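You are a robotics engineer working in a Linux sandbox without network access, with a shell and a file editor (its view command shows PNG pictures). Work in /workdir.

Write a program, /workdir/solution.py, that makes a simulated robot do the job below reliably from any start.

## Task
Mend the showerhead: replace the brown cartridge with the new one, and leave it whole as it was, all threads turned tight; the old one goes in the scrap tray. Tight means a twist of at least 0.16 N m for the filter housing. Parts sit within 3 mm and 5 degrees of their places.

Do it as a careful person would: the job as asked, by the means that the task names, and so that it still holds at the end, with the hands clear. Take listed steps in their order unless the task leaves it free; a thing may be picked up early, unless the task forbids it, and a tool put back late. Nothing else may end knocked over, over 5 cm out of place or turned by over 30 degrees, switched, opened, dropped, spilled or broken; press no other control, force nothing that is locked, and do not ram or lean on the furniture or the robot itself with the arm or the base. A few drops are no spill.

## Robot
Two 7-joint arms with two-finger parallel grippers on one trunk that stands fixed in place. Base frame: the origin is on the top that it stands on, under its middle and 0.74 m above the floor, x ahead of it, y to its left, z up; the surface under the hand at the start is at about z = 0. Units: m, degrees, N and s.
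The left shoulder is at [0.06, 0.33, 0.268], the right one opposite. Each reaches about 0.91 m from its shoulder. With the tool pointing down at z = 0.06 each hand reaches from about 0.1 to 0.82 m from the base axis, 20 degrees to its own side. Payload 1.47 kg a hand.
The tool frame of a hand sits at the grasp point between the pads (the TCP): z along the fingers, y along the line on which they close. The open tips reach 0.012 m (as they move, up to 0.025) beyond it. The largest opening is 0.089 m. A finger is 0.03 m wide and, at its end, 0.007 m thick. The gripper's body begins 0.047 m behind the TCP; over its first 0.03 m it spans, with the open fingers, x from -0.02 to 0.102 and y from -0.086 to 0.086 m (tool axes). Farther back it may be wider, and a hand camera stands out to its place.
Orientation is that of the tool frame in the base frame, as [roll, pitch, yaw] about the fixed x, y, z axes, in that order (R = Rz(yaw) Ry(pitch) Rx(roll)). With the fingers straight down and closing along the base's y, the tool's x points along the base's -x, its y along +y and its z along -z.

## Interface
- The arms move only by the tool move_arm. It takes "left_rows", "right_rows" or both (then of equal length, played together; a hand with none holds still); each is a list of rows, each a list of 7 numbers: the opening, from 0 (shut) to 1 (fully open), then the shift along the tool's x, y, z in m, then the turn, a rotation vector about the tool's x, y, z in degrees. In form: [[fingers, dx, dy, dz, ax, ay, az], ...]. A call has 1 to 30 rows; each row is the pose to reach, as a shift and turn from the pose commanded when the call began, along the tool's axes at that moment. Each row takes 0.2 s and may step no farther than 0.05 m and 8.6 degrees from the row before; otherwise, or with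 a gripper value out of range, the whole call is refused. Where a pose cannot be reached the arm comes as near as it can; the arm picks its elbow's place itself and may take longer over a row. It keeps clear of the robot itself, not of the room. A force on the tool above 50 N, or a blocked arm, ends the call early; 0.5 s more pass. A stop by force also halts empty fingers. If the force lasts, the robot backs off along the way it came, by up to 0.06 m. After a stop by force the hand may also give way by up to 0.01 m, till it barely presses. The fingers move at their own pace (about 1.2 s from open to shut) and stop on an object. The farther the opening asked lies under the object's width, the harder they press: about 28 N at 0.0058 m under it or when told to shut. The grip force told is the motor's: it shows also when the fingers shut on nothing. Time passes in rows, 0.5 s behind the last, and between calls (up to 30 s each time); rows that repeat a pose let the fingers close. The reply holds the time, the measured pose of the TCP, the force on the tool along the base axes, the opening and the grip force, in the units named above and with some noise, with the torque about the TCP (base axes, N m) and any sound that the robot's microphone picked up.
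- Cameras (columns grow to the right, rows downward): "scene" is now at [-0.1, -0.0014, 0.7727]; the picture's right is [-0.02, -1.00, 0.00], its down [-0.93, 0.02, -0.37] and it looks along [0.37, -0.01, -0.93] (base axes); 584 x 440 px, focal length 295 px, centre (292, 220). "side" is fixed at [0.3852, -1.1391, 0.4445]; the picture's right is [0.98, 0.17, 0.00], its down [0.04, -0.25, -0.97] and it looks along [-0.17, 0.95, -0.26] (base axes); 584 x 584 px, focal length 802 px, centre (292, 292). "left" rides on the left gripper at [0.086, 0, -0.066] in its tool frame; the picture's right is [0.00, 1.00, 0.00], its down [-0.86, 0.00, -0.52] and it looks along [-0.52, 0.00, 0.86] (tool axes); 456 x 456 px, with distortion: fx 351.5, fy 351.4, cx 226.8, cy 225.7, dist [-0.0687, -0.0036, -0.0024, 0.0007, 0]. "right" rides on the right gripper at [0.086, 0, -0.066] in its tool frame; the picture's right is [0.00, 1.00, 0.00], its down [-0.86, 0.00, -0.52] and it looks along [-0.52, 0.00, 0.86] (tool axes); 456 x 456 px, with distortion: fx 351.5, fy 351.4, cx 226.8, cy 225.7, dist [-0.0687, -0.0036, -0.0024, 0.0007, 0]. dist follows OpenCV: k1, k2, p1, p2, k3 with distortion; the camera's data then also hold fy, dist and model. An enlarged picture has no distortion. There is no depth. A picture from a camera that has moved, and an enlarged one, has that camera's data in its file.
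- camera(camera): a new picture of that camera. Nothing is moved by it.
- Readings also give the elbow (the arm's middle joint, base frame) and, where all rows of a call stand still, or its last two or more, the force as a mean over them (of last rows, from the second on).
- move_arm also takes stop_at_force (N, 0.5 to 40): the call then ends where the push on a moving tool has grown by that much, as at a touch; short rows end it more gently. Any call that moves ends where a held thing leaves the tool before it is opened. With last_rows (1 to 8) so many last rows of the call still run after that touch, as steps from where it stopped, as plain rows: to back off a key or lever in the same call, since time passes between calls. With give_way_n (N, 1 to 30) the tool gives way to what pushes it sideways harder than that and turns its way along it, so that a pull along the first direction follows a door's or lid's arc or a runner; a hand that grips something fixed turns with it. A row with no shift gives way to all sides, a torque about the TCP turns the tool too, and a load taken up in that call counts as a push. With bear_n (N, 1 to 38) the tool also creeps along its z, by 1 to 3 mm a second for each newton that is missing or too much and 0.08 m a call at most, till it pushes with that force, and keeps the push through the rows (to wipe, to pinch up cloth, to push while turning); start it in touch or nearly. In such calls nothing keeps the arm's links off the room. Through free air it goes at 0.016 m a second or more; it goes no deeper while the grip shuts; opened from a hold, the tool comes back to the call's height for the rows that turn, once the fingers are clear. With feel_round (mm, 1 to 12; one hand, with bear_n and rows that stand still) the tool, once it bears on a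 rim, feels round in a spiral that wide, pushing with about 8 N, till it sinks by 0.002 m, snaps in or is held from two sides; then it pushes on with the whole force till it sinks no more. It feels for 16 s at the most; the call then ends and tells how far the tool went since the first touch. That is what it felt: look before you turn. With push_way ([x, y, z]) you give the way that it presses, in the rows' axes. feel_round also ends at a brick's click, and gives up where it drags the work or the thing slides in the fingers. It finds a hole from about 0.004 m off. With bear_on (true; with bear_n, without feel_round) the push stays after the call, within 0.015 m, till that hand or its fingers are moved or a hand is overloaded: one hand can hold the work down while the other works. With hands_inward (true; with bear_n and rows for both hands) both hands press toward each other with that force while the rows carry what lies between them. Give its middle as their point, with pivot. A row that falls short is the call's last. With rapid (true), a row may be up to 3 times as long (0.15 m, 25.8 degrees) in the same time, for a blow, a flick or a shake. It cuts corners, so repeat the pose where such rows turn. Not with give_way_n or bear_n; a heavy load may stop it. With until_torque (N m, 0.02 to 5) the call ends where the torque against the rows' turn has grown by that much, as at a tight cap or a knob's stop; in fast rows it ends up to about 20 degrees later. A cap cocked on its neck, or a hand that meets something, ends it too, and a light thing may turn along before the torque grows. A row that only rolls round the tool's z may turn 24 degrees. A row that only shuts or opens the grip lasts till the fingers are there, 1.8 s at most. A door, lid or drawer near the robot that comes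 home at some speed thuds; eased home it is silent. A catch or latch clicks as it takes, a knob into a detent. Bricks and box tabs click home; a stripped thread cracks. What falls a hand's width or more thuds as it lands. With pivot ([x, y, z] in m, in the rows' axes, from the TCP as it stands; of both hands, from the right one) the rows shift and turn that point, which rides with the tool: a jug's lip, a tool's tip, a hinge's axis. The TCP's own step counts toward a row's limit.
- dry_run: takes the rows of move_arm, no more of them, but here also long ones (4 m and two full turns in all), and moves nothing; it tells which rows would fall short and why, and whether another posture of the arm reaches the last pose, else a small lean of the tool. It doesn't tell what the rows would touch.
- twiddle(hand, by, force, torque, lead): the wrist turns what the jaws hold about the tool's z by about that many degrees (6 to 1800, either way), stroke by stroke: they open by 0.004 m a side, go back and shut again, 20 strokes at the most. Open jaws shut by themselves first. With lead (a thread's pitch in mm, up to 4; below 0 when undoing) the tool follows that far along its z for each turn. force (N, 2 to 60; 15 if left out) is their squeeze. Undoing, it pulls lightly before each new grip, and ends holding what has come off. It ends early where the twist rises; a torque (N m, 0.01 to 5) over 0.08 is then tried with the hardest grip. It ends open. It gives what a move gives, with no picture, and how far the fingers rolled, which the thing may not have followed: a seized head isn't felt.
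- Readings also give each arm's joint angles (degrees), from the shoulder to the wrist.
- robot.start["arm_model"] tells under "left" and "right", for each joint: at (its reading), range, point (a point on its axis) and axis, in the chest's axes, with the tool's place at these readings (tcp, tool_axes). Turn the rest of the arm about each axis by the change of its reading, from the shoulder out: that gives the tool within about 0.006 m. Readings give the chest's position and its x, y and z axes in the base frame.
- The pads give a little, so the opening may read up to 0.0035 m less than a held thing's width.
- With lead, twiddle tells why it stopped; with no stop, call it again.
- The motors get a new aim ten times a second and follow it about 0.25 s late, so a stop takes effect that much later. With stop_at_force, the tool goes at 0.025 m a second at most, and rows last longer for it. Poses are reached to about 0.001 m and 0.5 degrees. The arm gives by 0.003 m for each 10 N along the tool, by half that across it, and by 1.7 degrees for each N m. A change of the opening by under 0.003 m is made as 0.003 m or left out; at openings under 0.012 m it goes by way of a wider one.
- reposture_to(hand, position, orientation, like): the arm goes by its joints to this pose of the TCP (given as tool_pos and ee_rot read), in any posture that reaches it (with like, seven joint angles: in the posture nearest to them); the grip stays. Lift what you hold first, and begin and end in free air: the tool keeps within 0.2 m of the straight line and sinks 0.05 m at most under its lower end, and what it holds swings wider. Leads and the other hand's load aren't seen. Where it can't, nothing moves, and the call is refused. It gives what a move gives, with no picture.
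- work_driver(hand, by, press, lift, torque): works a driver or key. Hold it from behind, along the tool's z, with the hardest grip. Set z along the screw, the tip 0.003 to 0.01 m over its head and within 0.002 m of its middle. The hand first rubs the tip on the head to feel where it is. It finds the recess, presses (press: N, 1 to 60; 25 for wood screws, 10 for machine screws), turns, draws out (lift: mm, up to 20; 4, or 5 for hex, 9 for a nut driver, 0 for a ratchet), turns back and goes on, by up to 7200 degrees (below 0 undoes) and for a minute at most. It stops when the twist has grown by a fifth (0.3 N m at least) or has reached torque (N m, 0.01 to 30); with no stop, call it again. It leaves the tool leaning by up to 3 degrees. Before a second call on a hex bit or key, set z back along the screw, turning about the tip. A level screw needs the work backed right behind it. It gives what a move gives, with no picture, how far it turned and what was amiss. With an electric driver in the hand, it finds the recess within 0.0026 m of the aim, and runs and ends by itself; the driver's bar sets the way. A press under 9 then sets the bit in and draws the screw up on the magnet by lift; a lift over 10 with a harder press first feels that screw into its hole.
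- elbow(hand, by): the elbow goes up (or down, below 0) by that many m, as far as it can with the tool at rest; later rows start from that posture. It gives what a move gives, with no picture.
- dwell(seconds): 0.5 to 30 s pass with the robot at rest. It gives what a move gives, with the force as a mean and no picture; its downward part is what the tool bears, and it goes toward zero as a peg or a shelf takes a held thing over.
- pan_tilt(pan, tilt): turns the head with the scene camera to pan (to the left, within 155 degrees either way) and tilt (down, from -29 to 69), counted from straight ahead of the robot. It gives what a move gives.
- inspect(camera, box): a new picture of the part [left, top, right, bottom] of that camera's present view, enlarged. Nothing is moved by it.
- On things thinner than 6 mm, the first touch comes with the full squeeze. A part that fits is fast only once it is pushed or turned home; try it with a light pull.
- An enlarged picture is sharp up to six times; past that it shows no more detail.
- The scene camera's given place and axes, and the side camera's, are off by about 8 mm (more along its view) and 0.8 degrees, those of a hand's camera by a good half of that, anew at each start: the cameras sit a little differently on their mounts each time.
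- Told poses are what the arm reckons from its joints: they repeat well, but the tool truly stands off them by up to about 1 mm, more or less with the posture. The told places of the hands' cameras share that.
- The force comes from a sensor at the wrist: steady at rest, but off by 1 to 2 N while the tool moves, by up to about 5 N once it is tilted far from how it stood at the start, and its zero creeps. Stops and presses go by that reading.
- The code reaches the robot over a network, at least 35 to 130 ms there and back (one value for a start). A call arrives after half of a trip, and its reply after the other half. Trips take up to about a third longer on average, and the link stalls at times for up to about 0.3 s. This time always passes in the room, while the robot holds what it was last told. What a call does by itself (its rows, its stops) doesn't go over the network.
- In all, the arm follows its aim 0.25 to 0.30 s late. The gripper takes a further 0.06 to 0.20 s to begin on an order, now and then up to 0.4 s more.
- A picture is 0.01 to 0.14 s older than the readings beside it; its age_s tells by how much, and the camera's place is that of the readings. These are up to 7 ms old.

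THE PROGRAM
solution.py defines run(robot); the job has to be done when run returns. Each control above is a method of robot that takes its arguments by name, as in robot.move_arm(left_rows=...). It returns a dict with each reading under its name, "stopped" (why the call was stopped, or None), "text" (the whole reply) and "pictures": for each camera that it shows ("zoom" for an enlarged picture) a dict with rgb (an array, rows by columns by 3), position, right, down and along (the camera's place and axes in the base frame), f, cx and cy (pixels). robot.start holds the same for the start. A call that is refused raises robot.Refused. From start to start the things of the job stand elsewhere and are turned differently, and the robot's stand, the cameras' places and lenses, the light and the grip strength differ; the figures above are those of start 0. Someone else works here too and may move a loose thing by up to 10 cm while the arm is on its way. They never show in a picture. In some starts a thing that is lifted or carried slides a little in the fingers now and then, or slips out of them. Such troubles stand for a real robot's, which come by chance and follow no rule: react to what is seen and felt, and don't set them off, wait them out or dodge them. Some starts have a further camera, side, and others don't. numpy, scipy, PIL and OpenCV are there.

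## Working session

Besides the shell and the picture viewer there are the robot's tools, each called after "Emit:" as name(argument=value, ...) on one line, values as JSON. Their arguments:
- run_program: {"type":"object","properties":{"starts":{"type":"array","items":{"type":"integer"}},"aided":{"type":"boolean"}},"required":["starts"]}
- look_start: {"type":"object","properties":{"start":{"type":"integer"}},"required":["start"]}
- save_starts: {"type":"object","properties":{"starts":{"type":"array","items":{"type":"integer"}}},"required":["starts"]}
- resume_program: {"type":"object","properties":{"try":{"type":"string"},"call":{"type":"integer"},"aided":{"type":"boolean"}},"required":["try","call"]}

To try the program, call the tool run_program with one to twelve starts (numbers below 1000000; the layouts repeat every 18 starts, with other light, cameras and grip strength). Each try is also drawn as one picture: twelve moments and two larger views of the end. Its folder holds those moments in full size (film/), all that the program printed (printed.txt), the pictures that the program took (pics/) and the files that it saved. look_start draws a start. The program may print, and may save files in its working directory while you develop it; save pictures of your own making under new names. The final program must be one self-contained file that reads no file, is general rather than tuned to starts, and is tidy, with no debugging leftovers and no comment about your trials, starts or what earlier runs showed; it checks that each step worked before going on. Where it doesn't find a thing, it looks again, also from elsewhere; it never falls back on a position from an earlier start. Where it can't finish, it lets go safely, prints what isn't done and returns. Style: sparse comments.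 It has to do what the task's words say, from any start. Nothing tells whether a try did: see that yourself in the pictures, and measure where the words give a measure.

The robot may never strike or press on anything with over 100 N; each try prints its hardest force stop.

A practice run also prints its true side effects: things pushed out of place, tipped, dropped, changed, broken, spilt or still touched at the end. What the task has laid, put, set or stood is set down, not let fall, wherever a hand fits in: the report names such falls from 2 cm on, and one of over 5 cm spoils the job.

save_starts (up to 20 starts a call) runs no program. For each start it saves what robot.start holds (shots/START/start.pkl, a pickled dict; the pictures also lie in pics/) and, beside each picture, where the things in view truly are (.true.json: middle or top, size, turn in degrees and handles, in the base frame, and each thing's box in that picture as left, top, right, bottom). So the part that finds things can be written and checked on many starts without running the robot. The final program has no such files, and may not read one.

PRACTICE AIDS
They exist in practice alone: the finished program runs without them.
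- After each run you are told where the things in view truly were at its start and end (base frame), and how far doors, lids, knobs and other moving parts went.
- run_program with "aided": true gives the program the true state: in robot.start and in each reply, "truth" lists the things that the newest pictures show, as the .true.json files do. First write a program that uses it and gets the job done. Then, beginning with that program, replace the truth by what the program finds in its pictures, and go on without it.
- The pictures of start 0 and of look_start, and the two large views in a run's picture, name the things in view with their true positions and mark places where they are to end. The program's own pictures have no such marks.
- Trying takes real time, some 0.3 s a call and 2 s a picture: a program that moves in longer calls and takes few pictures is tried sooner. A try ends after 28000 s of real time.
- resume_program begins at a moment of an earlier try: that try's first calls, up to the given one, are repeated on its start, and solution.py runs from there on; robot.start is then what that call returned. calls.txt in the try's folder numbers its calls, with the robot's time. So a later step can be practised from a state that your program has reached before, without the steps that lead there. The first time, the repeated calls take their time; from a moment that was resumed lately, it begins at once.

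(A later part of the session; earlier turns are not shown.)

```bash
cd /workdir && cat src/d_plan.py
```

```text
# ---------------------------------------------------------------- planning

HOVER = 0.19
SWIVEL = 57.0
YAWS = np.arange(0, 360, 12.0)
FORK_TILT, PULL_TILT = 45.0, 15.0
FORK_PATH = ((0.09, 0.16), (0.05, 0.078), (0.014, 0.0425))


def spacing(balls, others):
    """Like gap_to, where each posture has its own others."""
    return (length(balls[..., None, :3] - others[..., None, :, :3]) - others[..., None, :, 3]).min(-1) - balls[..., 3]


class Ways:
    """Straight moves of one arm, traced from many postures at once. Those that meet something drop out."""

    def __init__(self, planner, arm, q, pose, ease):
        self.planner, self.arm = planner, arm
        self.trail, self.stops, self.ease = q[:, None], pose[:, None], ease
        self.held = self.where = self.onward = self.span = None

    def __len__(self):
        return len(self.ease)

    def __getitem__(self, index):
        ways = copy.copy(self)
        ways.trail, ways.stops, ways.ease = self.trail[index], self.stops[index], self.ease[index]
        return ways

    @property
    def pose(self):
        return self.stops[:, -1]

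    @property
    def yaw(self):
        return self.stops[:, -1, 3]

    @property
    def begun(self):
        return length(self.arm.balls(self.arm.q) - self.arm.balls(self.trail[0, 0])).max() < 0.04

    @property
    def cost(self):
        moves = 1.5 * length(self.trail[:, 0] - self.arm.q) + length(np.diff(self.trail, axis=1)).sum(1)
        return moves / 500 - 60 * np.minimum(self.ease, 0.03)

    def best(self, count=1):
        """The cheapest ways, leaving out those that are much alike."""
        order = np.argsort(self.cost)
        kinds = np.column_stack([self.trail[order, 0] // 30, self.stops[order, 0, 3] // 6])
        return self[order[np.sort(np.unique(kinds, axis=0, return_index=True)[1])[:count]]]

    def to(self, goal, at=(), held=None):
        """Trace on to the goal poses; the parts at the given places are meant to be met."""
        if not len(self):
            return self
        ways = self[np.arange(len(self))]
        q, steps = ways.trail[:, -1].copy(), []
        for pose in between(ways.pose, goal, 0.025, 12):
            live = np.flatnonzero(ways.ease > 0)
            if len(live):
                moved = self.arm.follow(q[live], pose[live])
                ease = self.planner.ease(self.arm, moved, at, held.balls(pose[live]) if held else None)
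                smooth = (abs(moved - q[live]).max(-1) < 22) & (length(self.arm.tool(moved)[0] - pose[live, :3]) < 0.001)
                q[live], ways.ease[live] = moved, np.where(smooth, np.minimum(ways.ease[live], ease), -1)
            steps.append(q.copy())
        ways.trail = np.concatenate([ways.trail, np.stack(steps, 1)], 1)
        ways.stops = np.concatenate([ways.stops, goal[:, None]], 1)
        return ways[ways.ease > 0]

    def level(self, z, at=(), held=None):
        return self.to(self.pose * [1, 1, 0, 1, 1] + [0, 0, z, 0, 0], at, held)


class Tree:
    """Postures, each joined to an earlier one by a clear line."""

    def __init__(self, roots):
        self.nodes, self.parents = roots, np.full(len(roots), -1)

    def nearest(self, postures):
        return length(postures[:, None] - self.nodes).argmin(1)

    def add(self, parents, postures):
        new = length(postures - self.nodes[parents]) > 1e-6
        self.nodes, self.parents = np.concatenate([self.nodes, postures[new]]), np.concatenate([self.parents, parents[new]])
        return postures[new]

    def branch(self, posture):
        """The postures from this one back to its root."""
        index, postures = self.nearest(posture[None])[0], []
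        while index >= 0:
            postures.append(self.nodes[index])
            index = self.parents[index]
        return postures


def cheapest(options):
    return min((ways.best() for ways in options if ways), key=lambda way: way.cost[0], default=None)


class Planner:
    """Finds postures and ways that keep clear of the robot, the room and the parts."""

    def __init__(self, arms, room, parts):
        self.arms, self.room, self.parts = arms, room, parts
        self.random = np.random.default_rng(0)
        self.shunned, self.reserved, self.pinned, self.places, self.comfort = [], [], [], None, {}
        self.stock = {arm: self.airy_postures(arm) for arm in arms}
        self.passed = {arm: [] for arm in arms}

    def other(self, arm):
        return self.arms[arm is self.arms[0]]

    def airy_postures(self, arm):
        way, reach, z, yaw, tilt = self.random.uniform([-180, 0.2, 0.22, 0, -35], [180, 0.6, 0.42, 360, 25], (4000, 5)).T
        poses = np.column_stack([arm.shoulder[:2] + heading(way) * reach[:, None], z, yaw, tilt])
        q = arm.postures(poses, 24)[0]
        q = self.random.permutation(q[(arm.slack(q) > 18) & (arm.swivel(q) < SWIVEL - 10)])[:12000]
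        return q[piecewise(lambda some: self.margin(arm, some), q) > 0.01][:2500]

    def perches(self, arm, anywhere=False):
        """Postures for a hand to wait or look in, the nearest first; those behind the mast are hard to get back from."""
        q = self.stock[arm]
        q = q[(abs(q[:, 0] + q[:, 2] + 70) < 165) | anywhere]
        q = q[np.argsort(length(q - arm.q))]
        return q[piecewise(lambda some: self.clearance(arm, some), q) > (0.01 if anywhere else 0.02)]

    def posts(self, without=()):
        """The parts that stand about, as (place, radius, top)."""
        return [(part.place, radius, part.foot + top) for part in self.parts for radius, top in part.tiers
                if part.place is not None and all(length(part.place - place) > 0.02 for place in without)]

    def space(self, places, without=()):
        """How far the bare table reaches round each place."""
        gaps = [length(places - place) - radius for place, radius, *_ in self.posts(without) + FEET]
        return np.min([lookup(self.room.space, places), *gaps], 0)

    def margin(self, arm, q, at=(), load=None):
        """By how much the postures are clearer than they need be, the other arm's moving links aside."""
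        balls = arm.balls(q)
        moving, far, near = (balls[..., links, :] for links in (arm.link >= 2, arm.link >= 5, arm.link <= 2))
        gaps = [spacing(far, near) - 0.018, gap_to(moving, TRUNK_BERTH) - 0.008,
                4 * (moving[..., :-FINGER_BALLS, 2] - moving[..., :-FINGER_BALLS, 3] - 0.008),
                self.room.gaps(balls[..., arm.link == 1, :]) + 0.002,
                length(moving[..., :3] - self.other(arm).shoulder - [0, 0, 0.04]) - moving[..., 3] - 0.085]
        if load is not None:
            gaps.append(gap_to(load, TRUNK) - 0.015)
            moving = np.concatenate([moving, load], -2)
        gaps += [self.room.gaps(moving) - 0.01] + [gap_to(moving, body) - 0.018 for body in self.pinned]
        for place, radius, top in self.posts(at):
            aside, above = length(moving[..., :2] - place) - radius, moving[..., 2] - top
            gaps.append(np.hypot(np.maximum(aside, 0), np.maximum(above, 0)) - moving[..., 3] - 0.006)
        return np.concatenate(gaps, -1).min(-1)

    def ease(self, arm, q, at=(), load=None):
        return np.minimum(self.margin(arm, q, at, load), 0.002 * (arm.slack(q) - 12))

    def clearance(self, arm, q):
        """The margin in free air, with the load and the other arm. The robot does not keep to postures with a low elbow."""
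        balls, load = arm.balls(q), arm.load(q)
        gaps = [np.minimum(self.margin(arm, q, load=load), 0.002 * (SWIVEL - arm.swivel(q)))[..., None], load[..., 2] - 0.06,
                gap_to(np.concatenate([balls, load], -2), self.other(arm).body) - 0.022,
                spacing(load, balls[..., arm.link <= 3, :]) - 0.02]
        return np.concatenate(gaps, -1).min(-1)

    def starts(self, arm, poses, at=()):
        q, index = arm.postures(poses, 12)
        ease = np.minimum(self.ease(arm, q, at), 0.002 * (SWIVEL - arm.swivel(q))) if len(q) else np.zeros(0)
        ways = Ways(self, arm, q, poses[index], ease)
        for failed in self.shunned:
            ways.ease[length(q - failed) < 25] = -1
        return ways[ways.ease > 0]

    def here(self, arm):
        return Ways(self, arm, arm.q[None], arm.pose[None], np.ones(1))

    def chart(self):
        """For places on the table: the share of yaws at which each hand gets down there."""
        self.places = GRID[::3, ::3][self.room.space[::3, ::3] > 0.05]
        parts = [part.place for part in self.parts if part.place is not None]
        for arm in self.arms:
            shares = []
            for places in np.array_split(self.places, 60):
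                poses = pose_at(places[:, None], 0.056, YAWS[::3])
                q, index = arm.postures(poses.reshape(-1, 5), 18)
                easy = np.zeros(poses.shape[:2])
                easy.flat[index[self.ease(arm, q, parts) > 0.008]] = 1
                shares.append(easy.mean(1))
            self.comfort[arm] = np.concatenate(shares)

    def reserve(self, *ways):
        """Keep parts from being put down where the arms pass on these ways."""
        self.reserved = [way.arm.balls(way.trail[0, ::2]).reshape(-1, 4) for way in ways if way]

    def spots(self, part, cost, *teams):
        """Free places for the part that a hand of each team gets to, the cheapest first and no two close together."""
        places = self.places
        space = self.space(places, [] if part.place is None or part.base else [part.place]) - part.radius
        for balls in self.reserved:
            space = np.minimum(space, gap_to(part.balls(places, np.zeros(len(places))), balls).min(-1) + 0.01)
        comfort = np.min([np.max([self.comfort[arm] for arm in team], 0) for team in teams], 0)
        cost = cost(places) - 4 * np.minimum(space, 0.08) - 0.5 * np.minimum(comfort, 0.6)
        cost[(space < 0.03) | (comfort == 0)] = np.inf
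        while cost.min() < np.inf:
            place = places[cost.argmin()]
            cost[length(places - place) < 0.05] = np.inf
            yield place

    def carry(self, ways, held, where):
        """From the grasp on: lift the part clear, take it over, set it down and leave."""
        part, source, goal = held.part, held.place(ways.pose[0]), place_of(where)
        foot = part.foot_on(where)
        below = [other.foot + other.height for other in self.parts if other.place is not None and part not in (other, other.base)
                 and min(length(other.place - source), length(other.place - goal)) < 0.02]
        clear = max(below, default=0) + 0.015
        ends = np.unique(self.starts(ways.arm, held.pose(goal, foot, YAWS[::2]), [goal]).yaw)
        across = (goal - source)[::-1] * [-1, 1]
        found = None
        for rise, bend in itertools.product((0, 0.05, 0.1), (0, 0.3, -0.3, 0.6, -0.6)) if len(ends) else ():
            if not bend:
                lifted = ways.to(held.raised(ways.pose, clear + rise + held.hold), [source], held).best(60)
            index, end = np.nonzero(abs(wrap(ends - lifted.yaw[:, None])) < 150)
            trial = lifted[index]
            over = held.pose(goal, clear + rise, trial.yaw + wrap(ends[end] - trial.yaw))
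            trial = trial.to((trial.pose + over) / 2 + [*bend * across, 0, 0, 0], [source, goal], held)
            if trial:
                trial = trial.to(held.pose(goal, clear + rise, 2 * trial.yaw - trial.stops[:, -2, 3]), [source, goal], held)
            found = cheapest([found, trial.best(30).level(foot + held.hold, [goal], held).level(HOVER, [goal])])
            if found and found.ease[0] > 0.7 * min(ways.ease.max(), 0.012):
                break
        if found:
            found.held, found.where = held, where
        return found

    def swing(self, ways, held, where):
        """From the grasp on: lift the part, and bring it down from any posture over its goal."""
        source, goal = held.place(ways.pose[0]), place_of(where)
        up = ways.best() if ways.pose[0, 2] > HOVER - 0.01 else ways.to(held.raised(ways.pose, HOVER), [source], held).best()
        down = self.starts(ways.arm, held.pose(goal, HOVER - held.hold, YAWS), [goal])
        down = down.level(held.part.foot_on(where) + held.hold, [goal], held).level(HOVER, [goal]).best()
        if not (up and down):
            return None
        up.held, up.where, up.onward, up.ease = held, where, down, np.minimum(up.ease, down.ease)
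        return up

    def grasps(self, part):
        """Ways down to the part as (grasp, ways): upright, and with a lean where it stands on the table."""
        options = []
        for tilt, slant in ((0, 0), (15, 0.27), (30, 0.5), (10, 0), (20, 0.15), (-15, -0.1)):
            if tilt and (part.base or tilt != 15 and any(ways.ease.max(initial=0) > 0.006 for _, ways in options)):
                break
            held = Grasp(part, part.hold + 0.0001 * abs(tilt), tilt, slant=slant)
            above = held.raised(held.pose(part.place, part.foot, YAWS + tilt / 2), HOVER)
            options += [(held, self.descend(self.starts(arm, above), held)) for arm in self.arms]
        return options

    @staticmethod
    def descend(ways, held):
        return ways.to(held.pose(held.part.place, held.part.foot, ways.yaw), [held.part.place])

    def direct(self, grasps, where):
        """The plainest way to take a part there in one go that is not much tighter than another."""
        best = None
        for lean, plan in itertools.product((False, True), (self.carry, self.swing)):
            options = [(held, ways) for held, ways in grasps if ways and lean == bool(held.tilt)
                       and not (lean and isinstance(where, Head)) and (plan == self.carry or isinstance(held.part, Cartridge))]
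            worth = best.ease[0] + 0.003 if best else 0
            way = worth < 0.011 and cheapest(plan(ways, held, where) for held, ways in options if ways.ease.max() > worth)
            if way and way.ease[0] > worth:
                best = way
        return best

    def transfer(self, part, grasps, where):
        """A way to take the part where it belongs, or to a place from which it gets there. None asks for any free place."""
        grasps = [(held, ways) for held, ways in grasps if ways]
        if not grasps:
            return None
        source = grasps[0][0].place(grasps[0][1].pose[0])
        goal, best, teams = source, None, [[ways.arm for _, ways in grasps]]
        if where is not None:
            goal, best = place_of(where), self.direct(grasps, where)
            teams.append([arm for arm in self.arms if self.starts(arm, pose_at(goal, HOVER, YAWS, 0), [goal])] or self.arms)
        worth = best.ease[0] + 0.008 if best else 0
        enough = min(0.012, max(ways.ease.max() for _, ways in grasps) - 0.001)
        spots = self.spots(part, lambda places: length(places - source) + length(places - goal), *teams)
        for tried, spot in enumerate(itertools.islice(spots, 30)):
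            if best and (worth > enough or tried > 5):
                break
            way = self.direct(grasps, spot) if length(spot - source) > 0.03 else None
            if way and way.ease[0] > worth:
                onward = way
                if where is not None:
                    before = part.base or part.spot
                    part.stand(spot)
                    onward = self.direct(self.grasps(part), where)
                    part.stand(before)
                if onward and onward.ease[0] > worth:
                    best, worth = way, min(way.ease[0], onward.ease[0])
        return best

    @staticmethod
    def stroke(options, place):
        """Down round the housing, the longest turn to the left that is easy, and up again."""
        options, found = [ways.to(pose_at(place, 0.084, ways.yaw), [place]) for ways in options], None
        for span in (150, 120, 90, 60, 40):
            way = cheapest(ways.to(ways.pose + [0, 0, 0, span, 0], [place]).level(HOVER, [place]) for ways in options)
            if way and (not found or way.ease[0] > found.ease[0] + 0.003):
                found, way.span = way, span
            if found and found.ease[0] > 0.01:
                break
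        return found

    def turning(self, place):
        return self.stroke([self.starts(arm, pose_at(place, HOVER, YAWS), [place]) for arm in self.arms], place)

    def fork(self, ways, place):
        """Down at a slant, so that the fingers lie on the disc on both sides of the collar."""
        for back, z in FORK_PATH[1:]:
            ways = ways.to(pose_at(place, z, ways.yaw, FORK_TILT, back), [place])
        return ways

    @staticmethod
    def pair(forks, pulls):
        """The best of the ways to hold down and to pull that face each other and leave the arms apart."""
        i, j = np.nonzero(abs(wrap(forks.yaw[:, None] - pulls.yaw - 180)) < 15)
        order = np.argsort(forks.cost[i] + pulls.cost[j])[:500]
        forks, pulls = forks[i[order]], pulls[j[order]]
        hands = (forks.arm.link[:, None] == 6) & (pulls.arm.link == 6)
        for first, second in itertools.product((0, -1), repeat=2) if forks else ():
            a, b = forks.arm.balls(forks.trail[:, first])[:, :, None], pulls.arm.balls(pulls.trail[:, second])[:, None]
            gaps = np.where(hands, 1, length(a[..., :3] - b[..., :3]) - a[..., 3] - b[..., 3]).min((1, 2))
            forks.ease = np.minimum(forks.ease, gaps - 0.022)
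        if forks and forks.ease.max() > 0:
            forks.ease = pulls.ease = np.minimum(forks.ease, pulls.ease)
            best = [np.argmin(np.where(forks.ease > 0, forks.cost + pulls.cost, np.inf))]
            return forks[best], pulls[best]
        return None

    def pincer(self, held):
        """Ways for one hand to hold the head down while the other pulls the cartridge."""
        place, (back, z), pairs = held.part.place, FORK_PATH[0], []
        for holder, puller in itertools.permutations(self.arms):
            forks = self.fork(self.starts(holder, pose_at(place, z, YAWS, FORK_TILT, back), [place]), place)
            if forks:
                pulls = self.descend(self.starts(puller, held.pose(place, HOVER - held.hold, YAWS), [place]), held)
                pairs.append(pulls and self.pair(forks.best(150), pulls.best(150)))
        return min(filter(None, pairs), key=lambda pair: pair[0].cost[0] + pair[1].cost[0], default=None)

    def route(self, arm, goals, barred, attempts):
        """Postures by which the hand gets to one of the goals, in straight lines of the joints."""
        ends = np.array([arm.q, *goals])
        least = self.clearance(arm, ends) - 0.002

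        def advance(a, b, berth):
            """The last clear posture on each line from a to b."""
            q = np.linspace(a, b, 2 + int(abs(b - a).max() / 3), axis=1)
            needed = np.minimum((least + 0.0002 * length(q[..., None, :] - ends)).min(-1), berth)
            clear = (self.clearance(arm, q) >= needed) & (arm.slack(q) >= min(arm.slack(ends).min(), 12))
            clear &= arm.tool(q)[0][..., 2] < 0.6
            for posture in barred:
                clear &= length(q - posture) > 7
            return q[np.arange(len(q)), np.cumprod(clear[:, 1:], 1).sum(1)]

        trees = Tree(ends[:1]), Tree(ends[1:])
        for attempt in range(attempts):
            berth = np.interp(attempt, (16, 90), (0.015, 0.002))
            growing, other = trees[::1 if attempt % 2 else -1]
            for posture in self.passed[arm][::-1] if attempt in (30, 100) else ():
                parents = trees[0].nearest(posture[None])
                trees[0].add(parents, advance(trees[0].nodes[parents], posture[None], berth))
            tips = growing.nodes
            if attempt:
                strewn = self.random.choice(tips, 20) + self.random.normal(0, 25, (20, 7))
                aims = np.concatenate([self.random.choice(self.stock[arm], 12), strewn])
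                parents = growing.nearest(aims)
                steps = aims - tips[parents]
                steps *= 30 / np.maximum(abs(steps).max(1, keepdims=True), 30)
                tips = growing.add(parents, advance(tips[parents], tips[parents] + steps, berth))
            if len(tips):
                tips = tips[np.argsort(length(tips - other.nodes[other.nearest(tips)]))[:3]]
                parents = other.nearest(tips)
                reached = advance(other.nodes[parents], tips, berth)
                other.add(parents, reached)
                for tip in tips[length(reached - tips) < 1e-6]:
                    way, rest = [arm.q], trees[0].branch(tip)[-2::-1] + trees[1].branch(tip)[1:]
                    while rest:
                        ahead = np.array(rest)
                        open_to = length(advance(way[-1] + 0 * ahead, ahead, berth) - ahead) < 1e-6
                        skip = max(np.flatnonzero(open_to), default=0)
                        way, rest = way + [rest[skip]], rest[skip + 1:]
                    return way
        return None

    def travel(self, arm, goals, attempts=150):
        """Go to one of the goals, round the postures that the robot refuses. Tells whether there was a route."""
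        barred = []
        while len(barred) < 10 and (way := self.route(arm, goals, barred, attempts)):
            stages = [q for a, b in zip(way, way[1:]) for q in np.linspace(a, b, 2 + int(abs(b - a).max() / 35))[1:]]
            try:
                for q in stages:
                    before = arm.q
                    arm.repose(q)
                    if length(arm.balls(q) - arm.balls(arm.q)).max() > 0.035:
                        raise Refusal
                    self.passed[arm] += [before, q]
                return True
            except Refusal:
                barred += [q, (q + before) / 2]
        return False

    def make_way(self, arm, postures, berth=0.05):
        """Take the other arm out of the space that this one needs in the postures. Tells whether it is out."""
        other = self.other(arm)
        needed = arm.balls(postures[np.linspace(0, len(postures) - 1, 10).astype(int)]).reshape(-1, 4)
        if gap_to(other.body, needed).min() > berth:
            return True
        for anywhere, least, count, attempts in ((False, berth + 0.05, 12, 100), (False, berth, 40, 150), (True, 0.025, 200, 400)):
            if gap_to(other.body, needed).min() > least:
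                return True
            goals = self.perches(other, anywhere)
            goals = goals[piecewise(lambda some: gap_to(other.balls(some), needed).min(-1), goals, 60) > least]
            if len(goals) and self.travel(other, goals[:count], attempts):
                return True
        return False

    def carriage(self, arm, where):
        """A clear way for the held part: toward where it belongs, or else past the other arm to a free place."""
        part, grasps = arm.held.part, [(arm.held, self.here(arm))]
        way = self.transfer(part, grasps, where)
        if not (way and self.make_way(arm, way.trail[0])):
            self.pinned = [self.other(arm).body]
            way = self.transfer(part, grasps, None)
            self.pinned = []
        return way

    def begin(self, way, together=False):
        """Bring a hand to the start of a way; together leaves the other hand where it is, if that can be."""
        arm, other, start = way.arm, self.other(way.arm), way.trail[0, 0]
        clear = together or self.make_way(arm, way.trail[0])
        if not clear:
            clear = self.make_way(other, other.q[None], 0.15) and self.make_way(arm, way.trail[0])
        if clear and length(start - arm.q) > 12 and not self.travel(arm, [start]):
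            self.make_way(arm, np.concatenate([np.linspace(arm.q, start, len(way.trail[0])), way.trail[0]]), 0.1)
            clear = self.travel(arm, [start], 700)
        if not clear:
            self.shunned.append(start)
            raise Trouble(f"the {arm.side} arm found no route")
        arm.reach(way.stops[0, 0])
```

```bash
cd /workdir && cat src/e_bench.py
```

```text
# ---------------------------------------------------------------- finding and moving things

NUDGES = 0.0022 * np.array([(0, 0), (-1, 0), (1, 0), (0, 1), (0, -1), (-1, -1), (-1, 1), (1, 1), (1, -1), (2, 0), (-2, 0)])


class Bench:
    """The robot at its table: finds the parts and moves them about."""

    def __init__(self, robot, parts):
        self.parts, readings = parts, dict(robot.start)
        self.arms = [Arm(robot, readings, side) for side in ("left", "right")]
        self.call = self.arms[0].call
        self.mounts = {arm.side: Mount(arm) for arm in self.arms}
        for side, mount in self.mounts.items():
            mount.correct(View(side, robot.start["pictures"][side]))
        self.tones, self.room, self.planner = {}, None, None

    def shoot(self, camera):
        view = View(camera, self.call("camera", camera=camera)["pictures"][camera])
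        if camera in self.mounts:
            view = self.mounts[camera].correct(view)
        view.hide(np.concatenate([TRUNK] + [arm.body for arm in self.arms]))
        return view

    def look(self, camera):
        view = self.shoot(camera)
        tones = view.tones(GRID[self.planner.space(GRID) > 0.015])
        if len(tones) > 40:
            self.tones[camera] = np.median(tones, 0)
        view.mark_table(self.tones.get(camera, self.tones["scene"]))
        return view

    def survey(self, wanted):
        """Map the table with the head's camera and the hands' ones, and find the wanted parts."""
        views = []
        for pan in (75, 150, -150, -75, 0):
            self.call("pan_tilt", pan=pan, tilt=69)
            views.append(self.shoot("scene"))
        near = GRID[(abs(GRID - [0.1, 0]) < [0.12, 0.3]).all(-1)]
        self.tones["scene"] = np.median(np.concatenate([view.tones(near) for view in views]), 0)
        for view in views:
            view.mark_table(self.tones["scene"])
        self.room = Room(views)
        self.planner = Planner(self.arms, self.room, self.parts)
        for arm in self.arms:
            self.rise(arm, 0.325)
        for count, view in enumerate(self.scout(self.room.top & (abs(GRID - [0.2, 0]) < [0.26, 0.68]).all(-1), 14), 1):
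            views.append(view)
            self.room.carve(view)
            self.room.clear()
            if count >= 7 and all(part.place is not None or self.locate(part, views, 0.8) for part in wanted):
                break
        for part in wanted:
            if part.place is None and not self.locate(part, views, 0.25):
                raise Trouble(f"the {part.name} was not found")
        self.room.clear([(part.place, part.radius) for part in wanted])
        self.planner.chart()

    def rise(self, arm, z):
        """Lift a hand straight up as far as that brings it nearer to nothing."""
        q, top, least = arm.q, arm.pose, min(self.planner.clearance(arm, arm.q), 0.01) - 0.002
        for pose in between(arm.pose, np.maximum(arm.pose, [-9, -9, z, -np.inf, -90]), 0.02, 8):
            q = arm.follow(q, pose)
            if self.planner.clearance(arm, q) < least or arm.slack(q) < 10:
                break
            top = pose
        arm.go(top)

    def scout(self, zone, count):
        """Pictures of a zone of the grid, each from the place where a free hand sees the most that is new."""
        zone = zone & (np.indices(zone.shape) % 3 == 0).all(0)
        cells, unseen, eyes = at_height(GRID[zone], 0.02), np.ones(zone.sum()), [np.full(3, 9.0)]
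        for _ in range(count):
            options = []
            for arm in (arm for arm in self.arms if not arm.held):
                q = self.planner.perches(arm)[:400]
                place, turn = arm.tool(q)
                eye = place + turn @ CAMERA
                rays = cells - eye[:, None]
                right, down, along = np.moveaxis(unit(rays) @ turn @ CAMERA_AXES.T, -1, 0)
                seen = (np.maximum(abs(right), abs(down)) < 0.58 * along) & ((down < 0.1 * along) | (abs(right) < 0.3 * along))
                for ball in TRUNK[::2]:
                    ahead = (ball[:3] - eye)[:, None]
                    nearest = np.clip((unit(rays) * ahead).sum(-1), 0, length(rays))
                    seen &= length(unit(rays) * nearest[..., None] - ahead) > ball[3] + 0.01
                worth = seen * unit(rays)[..., 2] ** 2
                gain = worth @ (unseen * np.where(self.room.height[zone] > 0, 2.5, 1)) / (1 + length(q - arm.q) / 500)
                gain *= np.minimum(length(eye[:, None] - eyes).min(1) / 0.15, 1)
                options += [(gain[i], arm, q[i], worth[i]) for i in np.argsort(-gain)[:3]]
            for _, arm, q, worth in sorted(options, key=lambda option: -option[0]):
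                if self.planner.travel(arm, [q]):
                    view = self.look(arm.side)
                    eyes.append(view.place)
                    unseen *= 1 - 0.8 * worth
                    yield view
                    break

    def find(self, part, views, needed=0.2, near=None, reach=0.13):
        """The part's place, near a given one or among the unknown things, if the views agree on it."""
        places = patch([0, 0], 0.9, 0.004) if near is None else patch(near, reach, 0.004)
        possible = lookup(np.float32(self.room.top), places) > 0.5
        if near is None:
            possible &= lookup(np.float32(ndimage.binary_dilation(self.room.bound > 0, iterations=4)), places) > 0.5
        for place, radius in FEET:
            possible &= length(places - place) > radius
        others = [other.balls(other.place, other.foot) for other in self.parts
                  if other.place is not None and part not in (other, other.base) and not isinstance(other, Tray)]
        total, looks = np.zeros(possible.shape), []
        for view in views:
            view = copy.copy(view)
            view.hidden = view.hidden.copy()
            view.hide(np.concatenate(others + [np.zeros((0, 4))]))
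            fit, shown = np.zeros((2, *possible.shape))
            fit[possible], shown[possible] = piecewise(lambda some: part.match(view, some), places[possible], 4000)
            weight = (shown > 0.35) * (0.3 if view.name == "scene" else 1)
            total += (ndimage.maximum_filter(fit, 7) - 0.5) * weight
            looks.append((view, ndimage.uniform_filter(fit, 2) * weight * np.sqrt(shown)))
        if near is not None:
            total += 0.15 * (length(places - near) < 0.015)
        if total.max() < needed:
            return None
        if near is not None:
            # The top of a tall thing looks like a larger one farther off.
            doubt = 8 * np.minimum(length(places - near), 0.03) + 2.5 * length(places - views[-1].place[:2])
            total = np.where(total < needed, -9, total - doubt)
        around = length(places - places[np.unravel_index(total.argmax(), total.shape)]) < 0.03
        view, fit = max(looks, key=lambda look: look[1][around].max())
        return part.measure(view, places[around][fit[around].argmax()])

    def locate(self, part, *arguments, **options):
        place = self.find(part, *arguments, **options)
        if place is not None:
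            part.stand(place)
        return place is not None

    def search(self, part, near):
        """Look for a part that is not where it was, from one place after another."""
        views = []
        for view in self.scout(self.room.top & (length(GRID - near) < 0.2), 8):
            views = views[-2:] + [view]
            if self.locate(part, views, 0.3, near, 0.25):
                return
        raise Trouble(f"the {part.name} was lost")

    def sight(self, arm, part):
        """Measure where the part is, or what it stands on. Tells whether that is still where it was."""
        part = part.base or part
        before = part.place
        if not self.locate(part, [self.look(arm.side)], near=before):
            self.search(part, before)
            return False
        return length(part.place - before) < 0.015

    def approach(self, part, plan, check):
        """Bring a hand over the part by the way that plan gives; check traces that way again from there."""
        for _ in range(6):
            way = plan()
            if not way:
                raise Trouble(f"no hand can get at the {part.name}")
            way.arm.grip(OPENING)
            self.planner.begin(way)
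            if self.sight(way.arm, part):
                checked = check(way, self.planner.here(way.arm))
                if checked:
                    return checked
                self.planner.shunned.append(way.trail[0, 0])
        raise Trouble(f"the hand did not get over the {part.name}")

    def close_in(self, arm, part, pose):
        """Go to the pose that goes with the part's place, measure the part from there and follow it."""
        arm.reach(pose())
        if not self.sight(arm, part):
            raise Trouble(f"the {(part.base or part).name} has moved")
        arm.reach(pose())

    @staticmethod
    def take(arm, held, grasp):
        if not arm.go(grasp, step=0.005, stop_at_force=7):
            raise Trouble(f"the hand met something at the {held.part.name}")
        arm.grip(held.part.squeeze)
        arm.held = held
        if not arm.holds:
            arm.held = None
            raise Trouble(f"the fingers missed the {held.part.name}")

    def fetch(self, part, where):
        """Take hold of the part with the hand that gets it furthest."""
        planner = self.planner
        way = self.approach(part, lambda: planner.transfer(part, planner.grasps(part), where),
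                            lambda way, here: planner.descend(here, way.held) and way)
        arm, held = way.arm, way.held
        above = max(part.foot + max(part.height + 0.026, held.hold + 0.04), 0.13 * isinstance(part.base, Head))
        above += 0.02 * isinstance(part, Head)
        self.close_in(arm, part, lambda: held.raised(held.pose(part.place, part.foot, arm.pose[3]), above))
        self.take(arm, held, held.pose(part.place, part.foot, arm.pose[3]))
        return arm

    def deliver(self, arm, where):
        """Carry the held part toward where it belongs and set it down. Tells whether it is there now."""
        held, part, goal = arm.held, arm.held.part, where
        for _ in range(5):
            way = self.planner.carriage(arm, goal)
            if not way:
                raise Trouble(f"there is no way to carry the {part.name}")
            if part.place is not None:
                self.lift(arm)
            for pose in way.stops[0, 1:2 if way.onward else 4]:
                arm.reach(pose, step=0.02)
            if way.onward:
                self.planner.begin(way.onward)
            if isinstance(way.where, Part) and not self.sight(arm, way.where):
                continue
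            over = held.pose(place_of(way.where), arm.pose[2] - held.hold, arm.pose[3])
            arm.reach(over)
            if self.seat(arm, way.where) if isinstance(way.where, Head) else self.set_down(arm, way.where):
                return where is None or way.where is where
            arm.level(over[2], step=0.005)
            # It may have slid in the fingers; standing it on the table allows a fresh grasp.
            goal = None
        raise Trouble(f"the {part.name} would not go to its place")

    def lift(self, arm):
        """Lift the part a little and feel that nothing else comes along."""
        part = arm.held.part
        arm.shift(z=0.008, step=0.002)
        if not isinstance(part, Head) and arm.force[2] < -2.6:
            arm.shift(z=-0.008, step=0.002)
            self.release(arm)
            raise Stuck(f"the {part.name} is still fast")
        part.stand(None)

    def seat(self, arm, head):
        """Lower the held part onto the head, feeling round if it lands on a rim. Tells whether it went in."""
        part, over = arm.held.part, arm.pose.copy()
        z = part.seat + part.proud + arm.held.hold
        for nudge in NUDGES @ attitude(over)[:2, :2].T:
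            arm.shift(*over[:2] + nudge - arm.pose[:2])
            landed = arm.land(z, part.push)
            if landed < 0:
                break
            if landed < z + part.leeway:
                arm.bear(1.5, 0)
                part.stand(head)
                self.release(arm)
                return True
            arm.level(landed + 0.004, step=0.002)
        return False

    def set_down(self, arm, where):
        """Stand the held part on the table or in the tray, and see that it is there."""
        held, part = arm.held, arm.held.part
        z = part.foot_on(where) + held.hold
        if not 0 < arm.land(z, 3, np.clip(held.hold - 0.025, 0.006, 0.025)) < z + 0.02:
            return False
        arm.bear(1.5, 0)
        part.stand(where if isinstance(where, Tray) else held.place(arm.pose))
        self.release(arm)
        if not part.base:
            self.sight(arm, part)
        elif self.find(part, [self.look(arm.side)], near=where.place, reach=0.05) is None:
            raise Trouble(f"the {part.name} does not show in the {where.name}")
        return True

    def release(self, arm):
        arm.held = None
        arm.grip(OPENING)
        arm.level(max(HOVER, arm.pose[2]), step=0.015)
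        arm.tare()

    def recover(self):
        """After a mishap: note what has slipped out of the fingers, and take the empty hands up."""
        for arm in self.arms:
            if arm.held and not arm.holds:
                part, arm.held = arm.held.part, None
                if part.place is None:
                    part.stand(arm.place[:2])
            if not arm.held:
                self.release(arm)

    def persist(self, action, *arguments, tries=6):
        """Do something, and begin it anew after a mishap."""
        for left in range(tries - 1, -1, -1):
            try:
                return action(*arguments)
            except Trouble as trouble:
                if not left or isinstance(trouble, Stuck):
                    raise
                print(f"Trying again: {trouble}.")
                self.recover()

    def bring(self, part, where):
        """Take a part onto another, to a place, or with None to any free place."""
        def move():
            return self.deliver(next((arm for arm in self.arms if arm.held), None) or self.fetch(part, where), where)

        if not any(self.persist(move) for _ in range(5)):
            raise Trouble(f"the {part.name} would not go to its place")
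```

```bash
cd /workdir && cat src/f_job.py; cat dev/debug.py; cat dev/drop.py dev/drop1.py dev/fell.py
```

```text
# ---------------------------------------------------------------- the job

PITCH, THREAD, TIGHT = 0.003, 1150, 0.26


class Job(Bench):
    def __init__(self, robot):
        cartridge = dict(tiers=[(0.021, 0.054)], hold=0.056, width=0.041, seat=0.024)
        self.head = Head("spray head", [(0.055, 0.02), (0.029, 0.056)], PALE, (0.055, 0.01, 0.01), hold=0.099, width=0.0575)
        self.housing = Part("filter housing", [(0.029, 0.087)], PALE, (0.0278, 0.0595, 0.059), hold=0.055, width=0.0575,
                            seat=0.044, proud=0.0095, leeway=0.004)
        self.vitamin = Vitamin("vitamin cartridge", [(0.021, 0.034)], GREEN + PALE, (0.0205, 0, 0.022), hold=0.0265,
                               width=0.041, squeeze=0.037, seat=0.072, leeway=0.002)
        self.old = Cartridge("brown cartridge", paint=BROWN, outline=(0.021, 0.048, 0.048), **cartridge)
        self.new = Cartridge("new cartridge", paint=PALE, outline=(0.021, 0, 0.048), leeway=0.02, push=18, **cartridge)
        self.tray = Tray("scrap tray", [(0.088, 0.022)], RED, seat=0.004)
        for part in (self.housing, self.vitamin, self.old):
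            part.stand(self.head)
        super().__init__(robot, [self.head, self.housing, self.vitamin, self.old, self.new, self.tray])
        self.pulling = Grasp(self.old, 0.0605, PULL_TILT, 0.006)
        self.home = self.bench = self.top = None

    def steps(self):
        return [
            ("find the parts", lambda: self.survey([self.head, self.tray, self.new])),
            ("take off the filter housing", self.take_off_housing),
            ("take off the strainer and the vitamin cartridge", lambda: self.bring(self.vitamin, None)),
            ("pull out the brown cartridge", lambda: self.persist(self.pull_out)),
            ("put the brown cartridge in the scrap tray", lambda: self.bring(self.old, self.tray)),
            ("put in the new cartridge", lambda: self.bring(self.new, self.head)),
            ("press the new cartridge home", lambda: self.persist(self.press_home)),
            ("put back the vitamin cartridge and the strainer", self.put_on_vitamin),
            ("put on the filter housing", lambda: self.bring(self.housing, self.head)),
            ("screw the filter housing tight", lambda: self.persist(self.screw_on)),
            ("stand the showerhead in its place", self.put_back),
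        ]

    def make_room(self):
        """Move the showerhead if the two hands cannot work on it where it stands."""
        head, planner = self.head, self.planner
        if self.bench is not None and length(head.place - self.bench) < 0.015:
            return
        found, best = head.place, (0, None, None)
        grasps = planner.grasps(head)
        planner.reserve(cheapest(ways for _, ways in planner.grasps(self.new)))
        spots = planner.spots(head, lambda places: 2 * length(places - found), *([arm] for arm in self.arms))
        for tried, spot in enumerate(itertools.chain([found], itertools.islice(spots, 40))):
            if best[0] > 0.015 - 0.0005 * tried:
                break
            head.stand(spot)
            pair = planner.pincer(self.pulling)
            turn = pair and planner.turning(spot)
            head.stand(found)
            worth = min(pair[0].ease[0], turn.ease[0], turn.span / 6000) + 0.008 * (tried == 0) if turn else 0
            if tried and worth > best[0]:
                move = planner.direct(grasps, spot)
                worth = min(worth, move.ease[0] + 0.004) if move else 0
            if worth > best[0]:
                best = worth, spot, pair
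        _, self.bench, pair = best
        if not pair:
            raise Trouble("there is no place where both hands can work")
        planner.reserve(*pair)
        if self.bench is not found:
            self.home = found if self.home is None else self.home
            self.bring(head, self.bench)
        planner.reserve(*pair, planner.transfer(self.new, planner.grasps(self.new), head))

    def put_back(self):
        if self.home is not None and length(self.head.place - self.home) > 0.025:
            self.bring(self.head, self.home)

    def over_housing(self):
        """Bring a hand round the housing. Gives it, with the two yaws between which it can turn."""
        head, planner = self.head, self.planner
        way = self.approach(head, lambda: planner.turning(head.place), lambda _, here: planner.stroke([here], head.place))
        arm = way.arm
        self.close_in(arm, head, lambda: pose_at(head.place, 0.16, arm.pose[3]))
        arm.grip(0.074)
        if not arm.level(0.101, step=0.005, stop_at_force=6):
            raise Trouble("the hand met something at the filter housing")
        return arm, arm.pose[3], arm.pose[3] + way.span

    def regrip(self, arm, yaw, palm=0.0):
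        """Open, roll to the yaw and take the housing again; with palm, bear down on its top first and give its height."""
        arm.grip(0.072)
        arm.go(pose_at(self.head.place, 0.101, arm.pose[3]))
        arm.shift(yaw=yaw - arm.pose[3], turn=20)
        arm.tare()
        top = arm.land(0.084, palm) + PALM if palm else None
        if abs(arm.grip(0) - self.housing.width) > 0.004 or palm and top < 0:
            raise Trouble("the fingers missed the filter housing")
        return top

    def unscrew(self):
        """The palm presses the loose head on the table while the thread is broken free; after that it turns lightly."""
        self.make_room()
        arm, first, last = self.over_housing()
        self.regrip(arm, min(first + 90, last))
        for press in (20, 28, 35, 35):
            top = self.regrip(arm, first, press)
            self.top = self.top or top
            arm.shift(yaw=min(last - first, 50), turn=4)
            loose = abs(arm.twist) < 0.17
            arm.bear(2, 0)
            if loose:
                break
        else:
            raise Trouble("the filter housing would not come loose")
        for _ in range(math.ceil((THREAD - (top - self.top) / PITCH * 360) / (last - first))):
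            self.regrip(arm, first)
            arm.shift(yaw=last - first, turn=15)
        self.release(arm)
        self.housing.foot = self.housing.seat + self.housing.proud

    def take_off_housing(self):
        for _ in range(3):
            self.persist(self.unscrew)
            with suppress(Stuck):
                return self.bring(self.housing, None)
        raise Trouble("the filter housing stays on its thread")

    def pincer(self):
        """Bring one hand over the brown cartridge and the other to face it. Gives the first, and the way of the second."""
        planner, head = self.planner, self.head
        pair = planner.pincer(self.pulling)
        if not pair:
            self.bench, head.hold, head.width = None, self.old.seat + self.old.hold, self.old.width
            try:
                self.make_room()
            finally:
                head.hold, head.width = self.housing.seat + self.housing.hold, self.housing.width
            raise Trouble("the two hands could not get at the brown cartridge")
        fork, pull = pair
        for arm in self.arms:
            arm.grip(OPENING)
        for way, other in ((pull, fork), (fork, pull)) * 2:
            planner.begin(way, together=other.begun)
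            if other.begun:
                if not self.sight(pull.arm, head):
                    raise Trouble("the spray head has moved")
                fork = planner.fork(planner.here(fork.arm), head.place)
                if fork and planner.descend(planner.here(pull.arm), self.pulling):
                    return pull.arm, fork
                break
        planner.shunned += [way.trail[0, 0] for way in pair]
        raise Trouble("the two hands did not get to the brown cartridge")

    def pull_out(self):
        """One hand's fingers lie on the disc and hold it down while the other hand pulls."""
        if self.old.base is not self.head:
            return
        puller, fork = self.persist(self.pincer)
        holder, (away, slant, down) = fork.arm, fork.stops[0]
        grasp = self.pulling.pose(self.head.place, self.old.seat, puller.pose[3])
        holder.grip(0.07)
        puller.grip(0.06)
        holder.reach(slant)
        try:
            if not holder.go(down + [0, 0, 0.008, 0, 0], step=0.005, stop_at_force=6) or holder.land(down[2], 7, 0.008) < 0:
                raise Trouble("the fingers did not come to lie on the disc")
            puller.reach(grasp + [0, 0, 0.03, 0, 0])
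            self.take(puller, self.pulling, grasp)
            puller.shift(z=0.01, step=0.002)
            if not puller.shift(z=0.04, step=0.004) or puller.force[2] < -2.6:
                raise Trouble("the brown cartridge did not come out")
            self.old.stand(None)
            puller.reach(grasp + [0, 0, 0.08, 0, 0])
        finally:
            if self.old.base:
                self.release(puller)
            holder.level(max(down[2] + 0.008, holder.pose[2]))
            holder.go(slant)
            holder.go(away)
        self.planner.reserve()

    def press_home(self):
        """Push on the cartridge with the shut fingertips; their height tells whether it is seated."""
        head, planner, seated = self.head, self.planner, self.new.seat + self.new.height + TIPS

        def plan(options):
            return cheapest(ways.to(pose_at(head.place, seated, ways.yaw), [head.place]) for ways in options)

        arm = self.approach(head, lambda: plan(planner.starts(arm, pose_at(head.place, HOVER, YAWS)) for arm in self.arms),
                            lambda _, here: plan([here])).arm
        arm.grip(0)
        arm.reach(pose_at(head.place, 0.15, arm.pose[3]))
        home = any(abs(arm.land(seated, force) - seated) < 0.002 for force in (16, 28, 38))
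        arm.shift(z=0.025)
        self.release(arm)
        if not home:
            raise Trouble("the new cartridge is not seated")

    def put_on_vitamin(self):
        self.bring(self.vitamin, self.head)
        arm = min(self.arms, key=lambda arm: length(arm.place[:2] - self.head.place))
        if self.vitamin.hub(self.look(arm.side), self.head.place) < 0.5:
            raise Trouble("the strainer does not show on top")

    def screw_on(self):
        """Run the housing down lightly, then tighten it with the palm pressing the head on the table."""
        arm, first, last = self.over_housing()
        for _ in range(math.ceil((THREAD + 500) / (last - first))):
            self.regrip(arm, last)
            arm.bear(7, 0.09)
            if not arm.shift(z=-PITCH * (last - first) / 360, yaw=first - last, until_torque=0.1):
                break
        for _ in range(4):
            top = self.regrip(arm, last, 18)
            twist, tight = 0.0, False
            while not tight and arm.pose[3] > max(first, last - 60):
                arm.shift(yaw=-1.5)
                tight, twist = min(twist, arm.twist) >= TIGHT, arm.twist
            arm.bear(2, 0)
            if tight:
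                break
        self.release(arm)
        if not tight or top > self.top + 0.002:
            raise Trouble("the filter housing is not screwed home")

    def leave(self):
        """Stand whatever is still held on the table, and take the hands clear."""
        self.recover()
        for arm in self.arms:
            if arm.held:
                with suppress(Trouble):
                    self.deliver(arm, None)
            if arm.held:
                with suppress(Trouble):
                    arm.land(arm.held.hold, 3, 0.02)
                self.release(arm)
            if self.planner:
                self.rise(arm, 0.28)


def run(robot):
    job = Job(robot)
    steps = job.steps()
    for index, (_, step) in enumerate(steps):
        try:
            step()
        except Trouble as trouble:
            print(f"Stopped: {trouble}. Not done: {'; '.join(name for name, _ in steps[index:])}.")
            break
    with suppress(Trouble):
        job.leave()


# ---- practice only
import pickle, time, traceback
np.set_printoptions(precision=4, suppress=True, linewidth=170)
LOG = open("log.txt", "w")
def note(*a):
    print(*a, file=LOG, flush=True)
_say = print
NAMES = {"vitamin cartridge": "vitamin cartridge"}
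def truth(rd, name):
    for t in rd.get("truth", []) or []:
        if t["name"] == name and ("centre" in t or name == "scrap tray"):
            return t
TRAIL, JOBS = [], []
class Spy:
    def __init__(s, robot):
        s.robot, s.n, s.start, s.Refused, s.rd = robot, 0, robot.start, robot.Refused, dict(robot.start)
    def __getattr__(s, name):
        def call(**k):
            s.n += 1
            try:
                r = getattr(s.robot, name)(**k); s.rd.update(r)
            except s.Refused as e:
                note("#%d REFUSED" % s.n, name, str(e)[:80], k.get("hand"), "L", s.rd["left_joint angles"], "R", s.rd["right_joint angles"], "like", np.round(k.get("like", 0), 1).tolist()); raise
            TRAIL.append((s.n, s.rd["left_joint angles"], s.rd["right_joint angles"], {t["name"] + str(round(t["centre"][0], 1)) * (t["name"] == "pen pot"): t for t in r.get("truth") or [] if "centre" in t}))
            if name == "reposture_to":
                off = abs(np.array(r[k["hand"] + "_joint angles"]) - k["like"]).max()
                if off > 15: note("#%d OFF" % s.n, k["hand"], round(off), r[k["hand"] + "_joint angles"], np.round(k["like"]))
            extra = [l for l in r["text"].split("\n") if not l.startswith(("left_", "right_", "chest", "head pan", "time_s", "taken")) and "joints allow" not in l and l.strip()]
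            extra = [e for e in extra if "changed by as much as was asked" not in e]
            if extra and name != "camera": note("  #%d" % s.n, name, [e[:230] for e in extra])
            return r
        return call
def wrap_method(cls, name, after):
    f = getattr(cls, name)
    def g(self, *a, **k):
        t = time.process_time(); r = f(self, *a, **k); after(self, a, r, time.process_time() - t); return r
    setattr(cls, name, g)
def located(self, a, r, t):
    part = a[0]; tr = truth(SPY.rd, part.name)
    err = None if r is None or not tr else ((r - (tr.get("centre") or tr["top"])[:2]) * 1000).round(1)
    note("#%d locate" % SPY.n, part.name, a[1][-1].name, r, "err", err, "z %.3f" % a[1][-1].place[2], tr and tr.get("tilt"))
    if len(a[1]) < 4:
        v = a[1][-1]
        LOOKS.append(dict(n=SPY.n, name=part.name, foot=part.foot, found=r is not None, place=part.place if r is None else r, rgb=np.uint8(v.rgb.clip(0, 255)), hidden=np.packbits(v.hidden > 0.5), cam=(v.name, v.lens, v.place, v.axes),
                          tone=self.tones.get(v.name), truth=SPY.rd.get("truth"), arms={x.side: (x.pose, x.held and x.held.part.name) for x in self.arms}))
    for arm in self.arms:
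        tr = arm.held and truth(SPY.rd, arm.held.part.name)
        if tr:
            d = np.array(tr["centre"]) - arm.place; c, s_ = heading(arm.pose[3])
            note("     held", arm.held.part.name, "back,side,z", (1000 * np.array([d[0] * c + d[1] * s_, d[1] * c - d[0] * s_, d[2]])).round(1), "tilt", tr.get("tilt"))
LOOKS = []
wrap_method(Bench, "survey", lambda s, a, r, t: JOBS.append(s))
wrap_method(Bench, "find", located)
wrap_method(Arm, "land", lambda s, a, r, t: note("#%d land" % SPY.n, s.side, s.held and s.held.part.name, "z %.4f" % a[0], "d %.1f" % (1000 * (r - a[0])), s.force.round(1)))
TW = []
def shifted(s, a, r, t):
    if abs(s.twist) > 0.06 and s.read("finger_gap") < 0.06: note("#%d   twist %.2f yaw %.1f" % (SPY.n, s.twist, s.pose[3]), s.force.round(1))
wrap_method(Arm, "shift", shifted)
wrap_method(Job, "make_room", lambda s, a, r, t: note("#%d bench" % SPY.n, s.home, s.bench, "%.1fs" % t))
wrap_method(Planner, "transfer", lambda s, a, r, t: note("#%d transfer" % SPY.n, a[0].name, r and (r.arm.side, getattr(r.where, "name", r.where), "tilt", r.held.tilt, "swing" * bool(r.onward), "ease %.3f" % r.ease[0], r.stops[0, :, 3].round(), r.stops[0, :, 2]), "%.1fs" % t))
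wrap_method(Planner, "route", lambda s, a, r, t: note("#%d route" % SPY.n, a[0].side, *((None, [x.q.round() for x in s.arms], np.round(a[1][0]), len(a[1])) if r is None else (len(r),)), "%.1fs" % t))
wrap_method(Planner, "begin", lambda s, a, r, t: note("#%d begin" % SPY.n, a[0].arm.side, a[0].arm.pose, "dq", abs(a[0].arm.q - a[0].trail[0, 0]).max().round(), "ease %.3f" % a[0].ease[0], getattr(a[0], "span", "")))
def print(*a, **k):
    if k: return _say(*a, **k)
    note("#%d" % SPY.n, *a)
    if str(a[0]).startswith(("Stopped", "Trying", "END", "Trace")): _say("#%d" % SPY.n, str(a[0]).split(" Not done")[0], *a[1:])
_check = Arm.check_load
def check_load(arm):
    if arm.held and not arm.holds:
        name = arm.held.part.name
        note("#%d SLIP" % SPY.n, arm.side, name, "hand", arm.pose, "gap", arm.read("finger_gap"), "t", SPY.rd["time_s"])
        if "truth" in SPY.start:
            for cam in (arm.side, "scene"):
                SPY.camera(camera=cam)
                note("     ", cam, [(t["name"], t.get("centre"), t.get("tilt"), t.get("turn")) for t in SPY.rd["truth"] if t["name"] in (name, "strainer")])
    _check(arm)
Arm.check_load = check_load
_run = run
def run(robot):
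    global SPY
    SPY = Spy(robot)
    try:
        _run(SPY)
    except Exception:
        print(traceback.format_exc()[-1500:])
    import resource
    note("peak MB", resource.getrusage(resource.RUSAGE_SELF).ru_maxrss // 1024, "cpu %.0f" % time.process_time())
    pickle.dump((TRAIL, JOBS and vars(JOBS[0].room) | dict(distance=None), robot.start['arm_model']), open('trail.pkl', 'wb'))
    LOG.close(); pickle.dump(LOOKS, open('looks.pkl', 'wb'))

# ---- practice only: let parts fall on purpose, to exercise the recovery
import os
RNG = np.random.default_rng(int(abs(hash(str(time.time()) + str(os.getpid()))) % 2 ** 31))
class Done(Exception): pass
DROP = dict(rows=None, held=None, count={})
def wanted(part, to_head):
    return True
_getattr = Spy.__getattr__
def spy_getattr(s, name):
    call = _getattr(s, name)
    if name != "move_arm" or not JOBS: return call
    def move(**k):
        arm = next((a for a in JOBS[0].arms if a.held and a.side + "_rows" in k), None)
        if not arm: return call(**k)
        if DROP["held"] is not arm.held:
            DROP.update(held=arm.held, z=arm.place[2], rows=int(RNG.integers(0, 22)) if wanted(arm.held.part, arm.held.part.base is None) else None)
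        rows = k[arm.side + "_rows"]
        for i, row in enumerate(rows):
            if DROP["rows"] is None or "stop_at_force" in k: break
            z = (arm.place + arm.aim @ row[1:4])[2]
            if z > DROP["z"] + 0.035 or (z - arm.held.hold > 0.085 and not isinstance(arm.held.part, Head) and arm.held.part.place is None):
                DROP["rows"] -= 1
                if DROP["rows"] < 0:
                    DROP["rows"] = None; name = arm.held.part.name
                    DROP["count"][name] = DROP["count"].get(name, 0) + 1
                    k[arm.side + "_rows"] = rows[:i] + [[(arm.held.part.width + 0.008) / OPENING, *r[1:]] for r in rows[i:i + 3]]
                    call(**k)
                    r = call(**{arm.side + "_rows": [[arm.opening / OPENING, 0, 0, 0, 0, 0, 0]] * 4})
                    note("#%d DROPPED" % s.n, name)
                    return r | dict(stopped="dropped")
        return call(**k)
    return move
Spy.__getattr__ = spy_getattr
TARGET = {}
def wanted(part, to_head):
    name = TARGET.setdefault("name", str(RNG.choice(["filter housing"] * 4 + ["vitamin cartridge"] * 4 + ["brown cartridge"] * 2)))
    return part.name == name or len(DROP["count"]) and part.name != "spray head"
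_recover = Bench.recover
def recover(self):
    lost = [(a, a.held.part) for a in self.arms if a.held and not a.holds]
    _recover(self)
    for arm, part in lost:
        views, truths = [], {}
        for v in self.scout(self.room.top & (length(GRID - arm.place[:2]) < 0.16), 5):
            views.append(v); truths |= {t["name"]: t for t in SPY.rd["truth"] if "centre" in t}
        t, st, h = truths.get(part.name), truths.get("strainer"), truths.get("spray head")
        apart = part is self.vitamin and t and st and math.dist(t["centre"], st["centre"]) > 0.017
        _say("FELL", part.name, t and (t["centre"], t["tilt"], t["foot_top_z"]), "from head", t and h and round(math.dist(t["centre"][:2], h["centre"][:2]), 3), "strainer", part is self.vitamin and st and (st["centre"], st["tilt"]))
        n = sum(DROP["count"].values())
        pickle.dump(dict(part=part.name, hand=arm.place, truths=truths, parts={p.name: (p.place, p.foot, p.base and p.base.name) for p in self.parts}, room=vars(self.room) | dict(distance=None),
                         views=[dict(rgb=v.rgb, hidden=np.packbits(v.hidden > 0.5), cam=(v.name, v.lens, v.place, v.axes), tone=self.tones.get(v.name)) for v in views]), open(f"fell{n}.pkl", "wb"))
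        if not t or t["tilt"] > 5 or t["foot_top_z"][0] > 0.003 or apart or n >= 6:
            raise Done
Bench.recover = recover
_say0 = _say
def _say(*a, **k):
    if "Done" not in str(a) and "Trying" not in str(a): _say0(*a, **k)
import pickle,sys,cv2,numpy as np
rows=[]
for a in sys.argv[1:]:
    d=pickle.load(open(f'/workdir/runs/{a}.pkl','rb')); t=d['truths'][d['part']]; ims=[]
    for v in d['views'][:5]:
        name,K,pl,ax=v['cam']; p=K@ax@(np.array(t['centre'])-pl); u,w=(p[:2]/p[2]).astype(int)
        im=cv2.copyMakeBorder(cv2.cvtColor(v['rgb'],cv2.COLOR_RGB2BGR),400,400,400,400,0)
        u,w=np.clip([u,w],-200,650); im=cv2.resize(im[w+330:w+470,u+330:u+470],(280,280),interpolation=cv2.INTER_CUBIC)
        cv2.putText(im,'%s z%.2f d%.2f'%(a[4:],pl[2],np.linalg.norm(pl[:2]-t['centre'][:2])),(3,12),0,0.4,(0,255,255),1); ims.append(im)
    rows.append(np.hstack(ims+[0*ims[0]]*(5-len(ims))))
cv2.imwrite('/workdir/tmp/v.png',np.vstack(rows))
```

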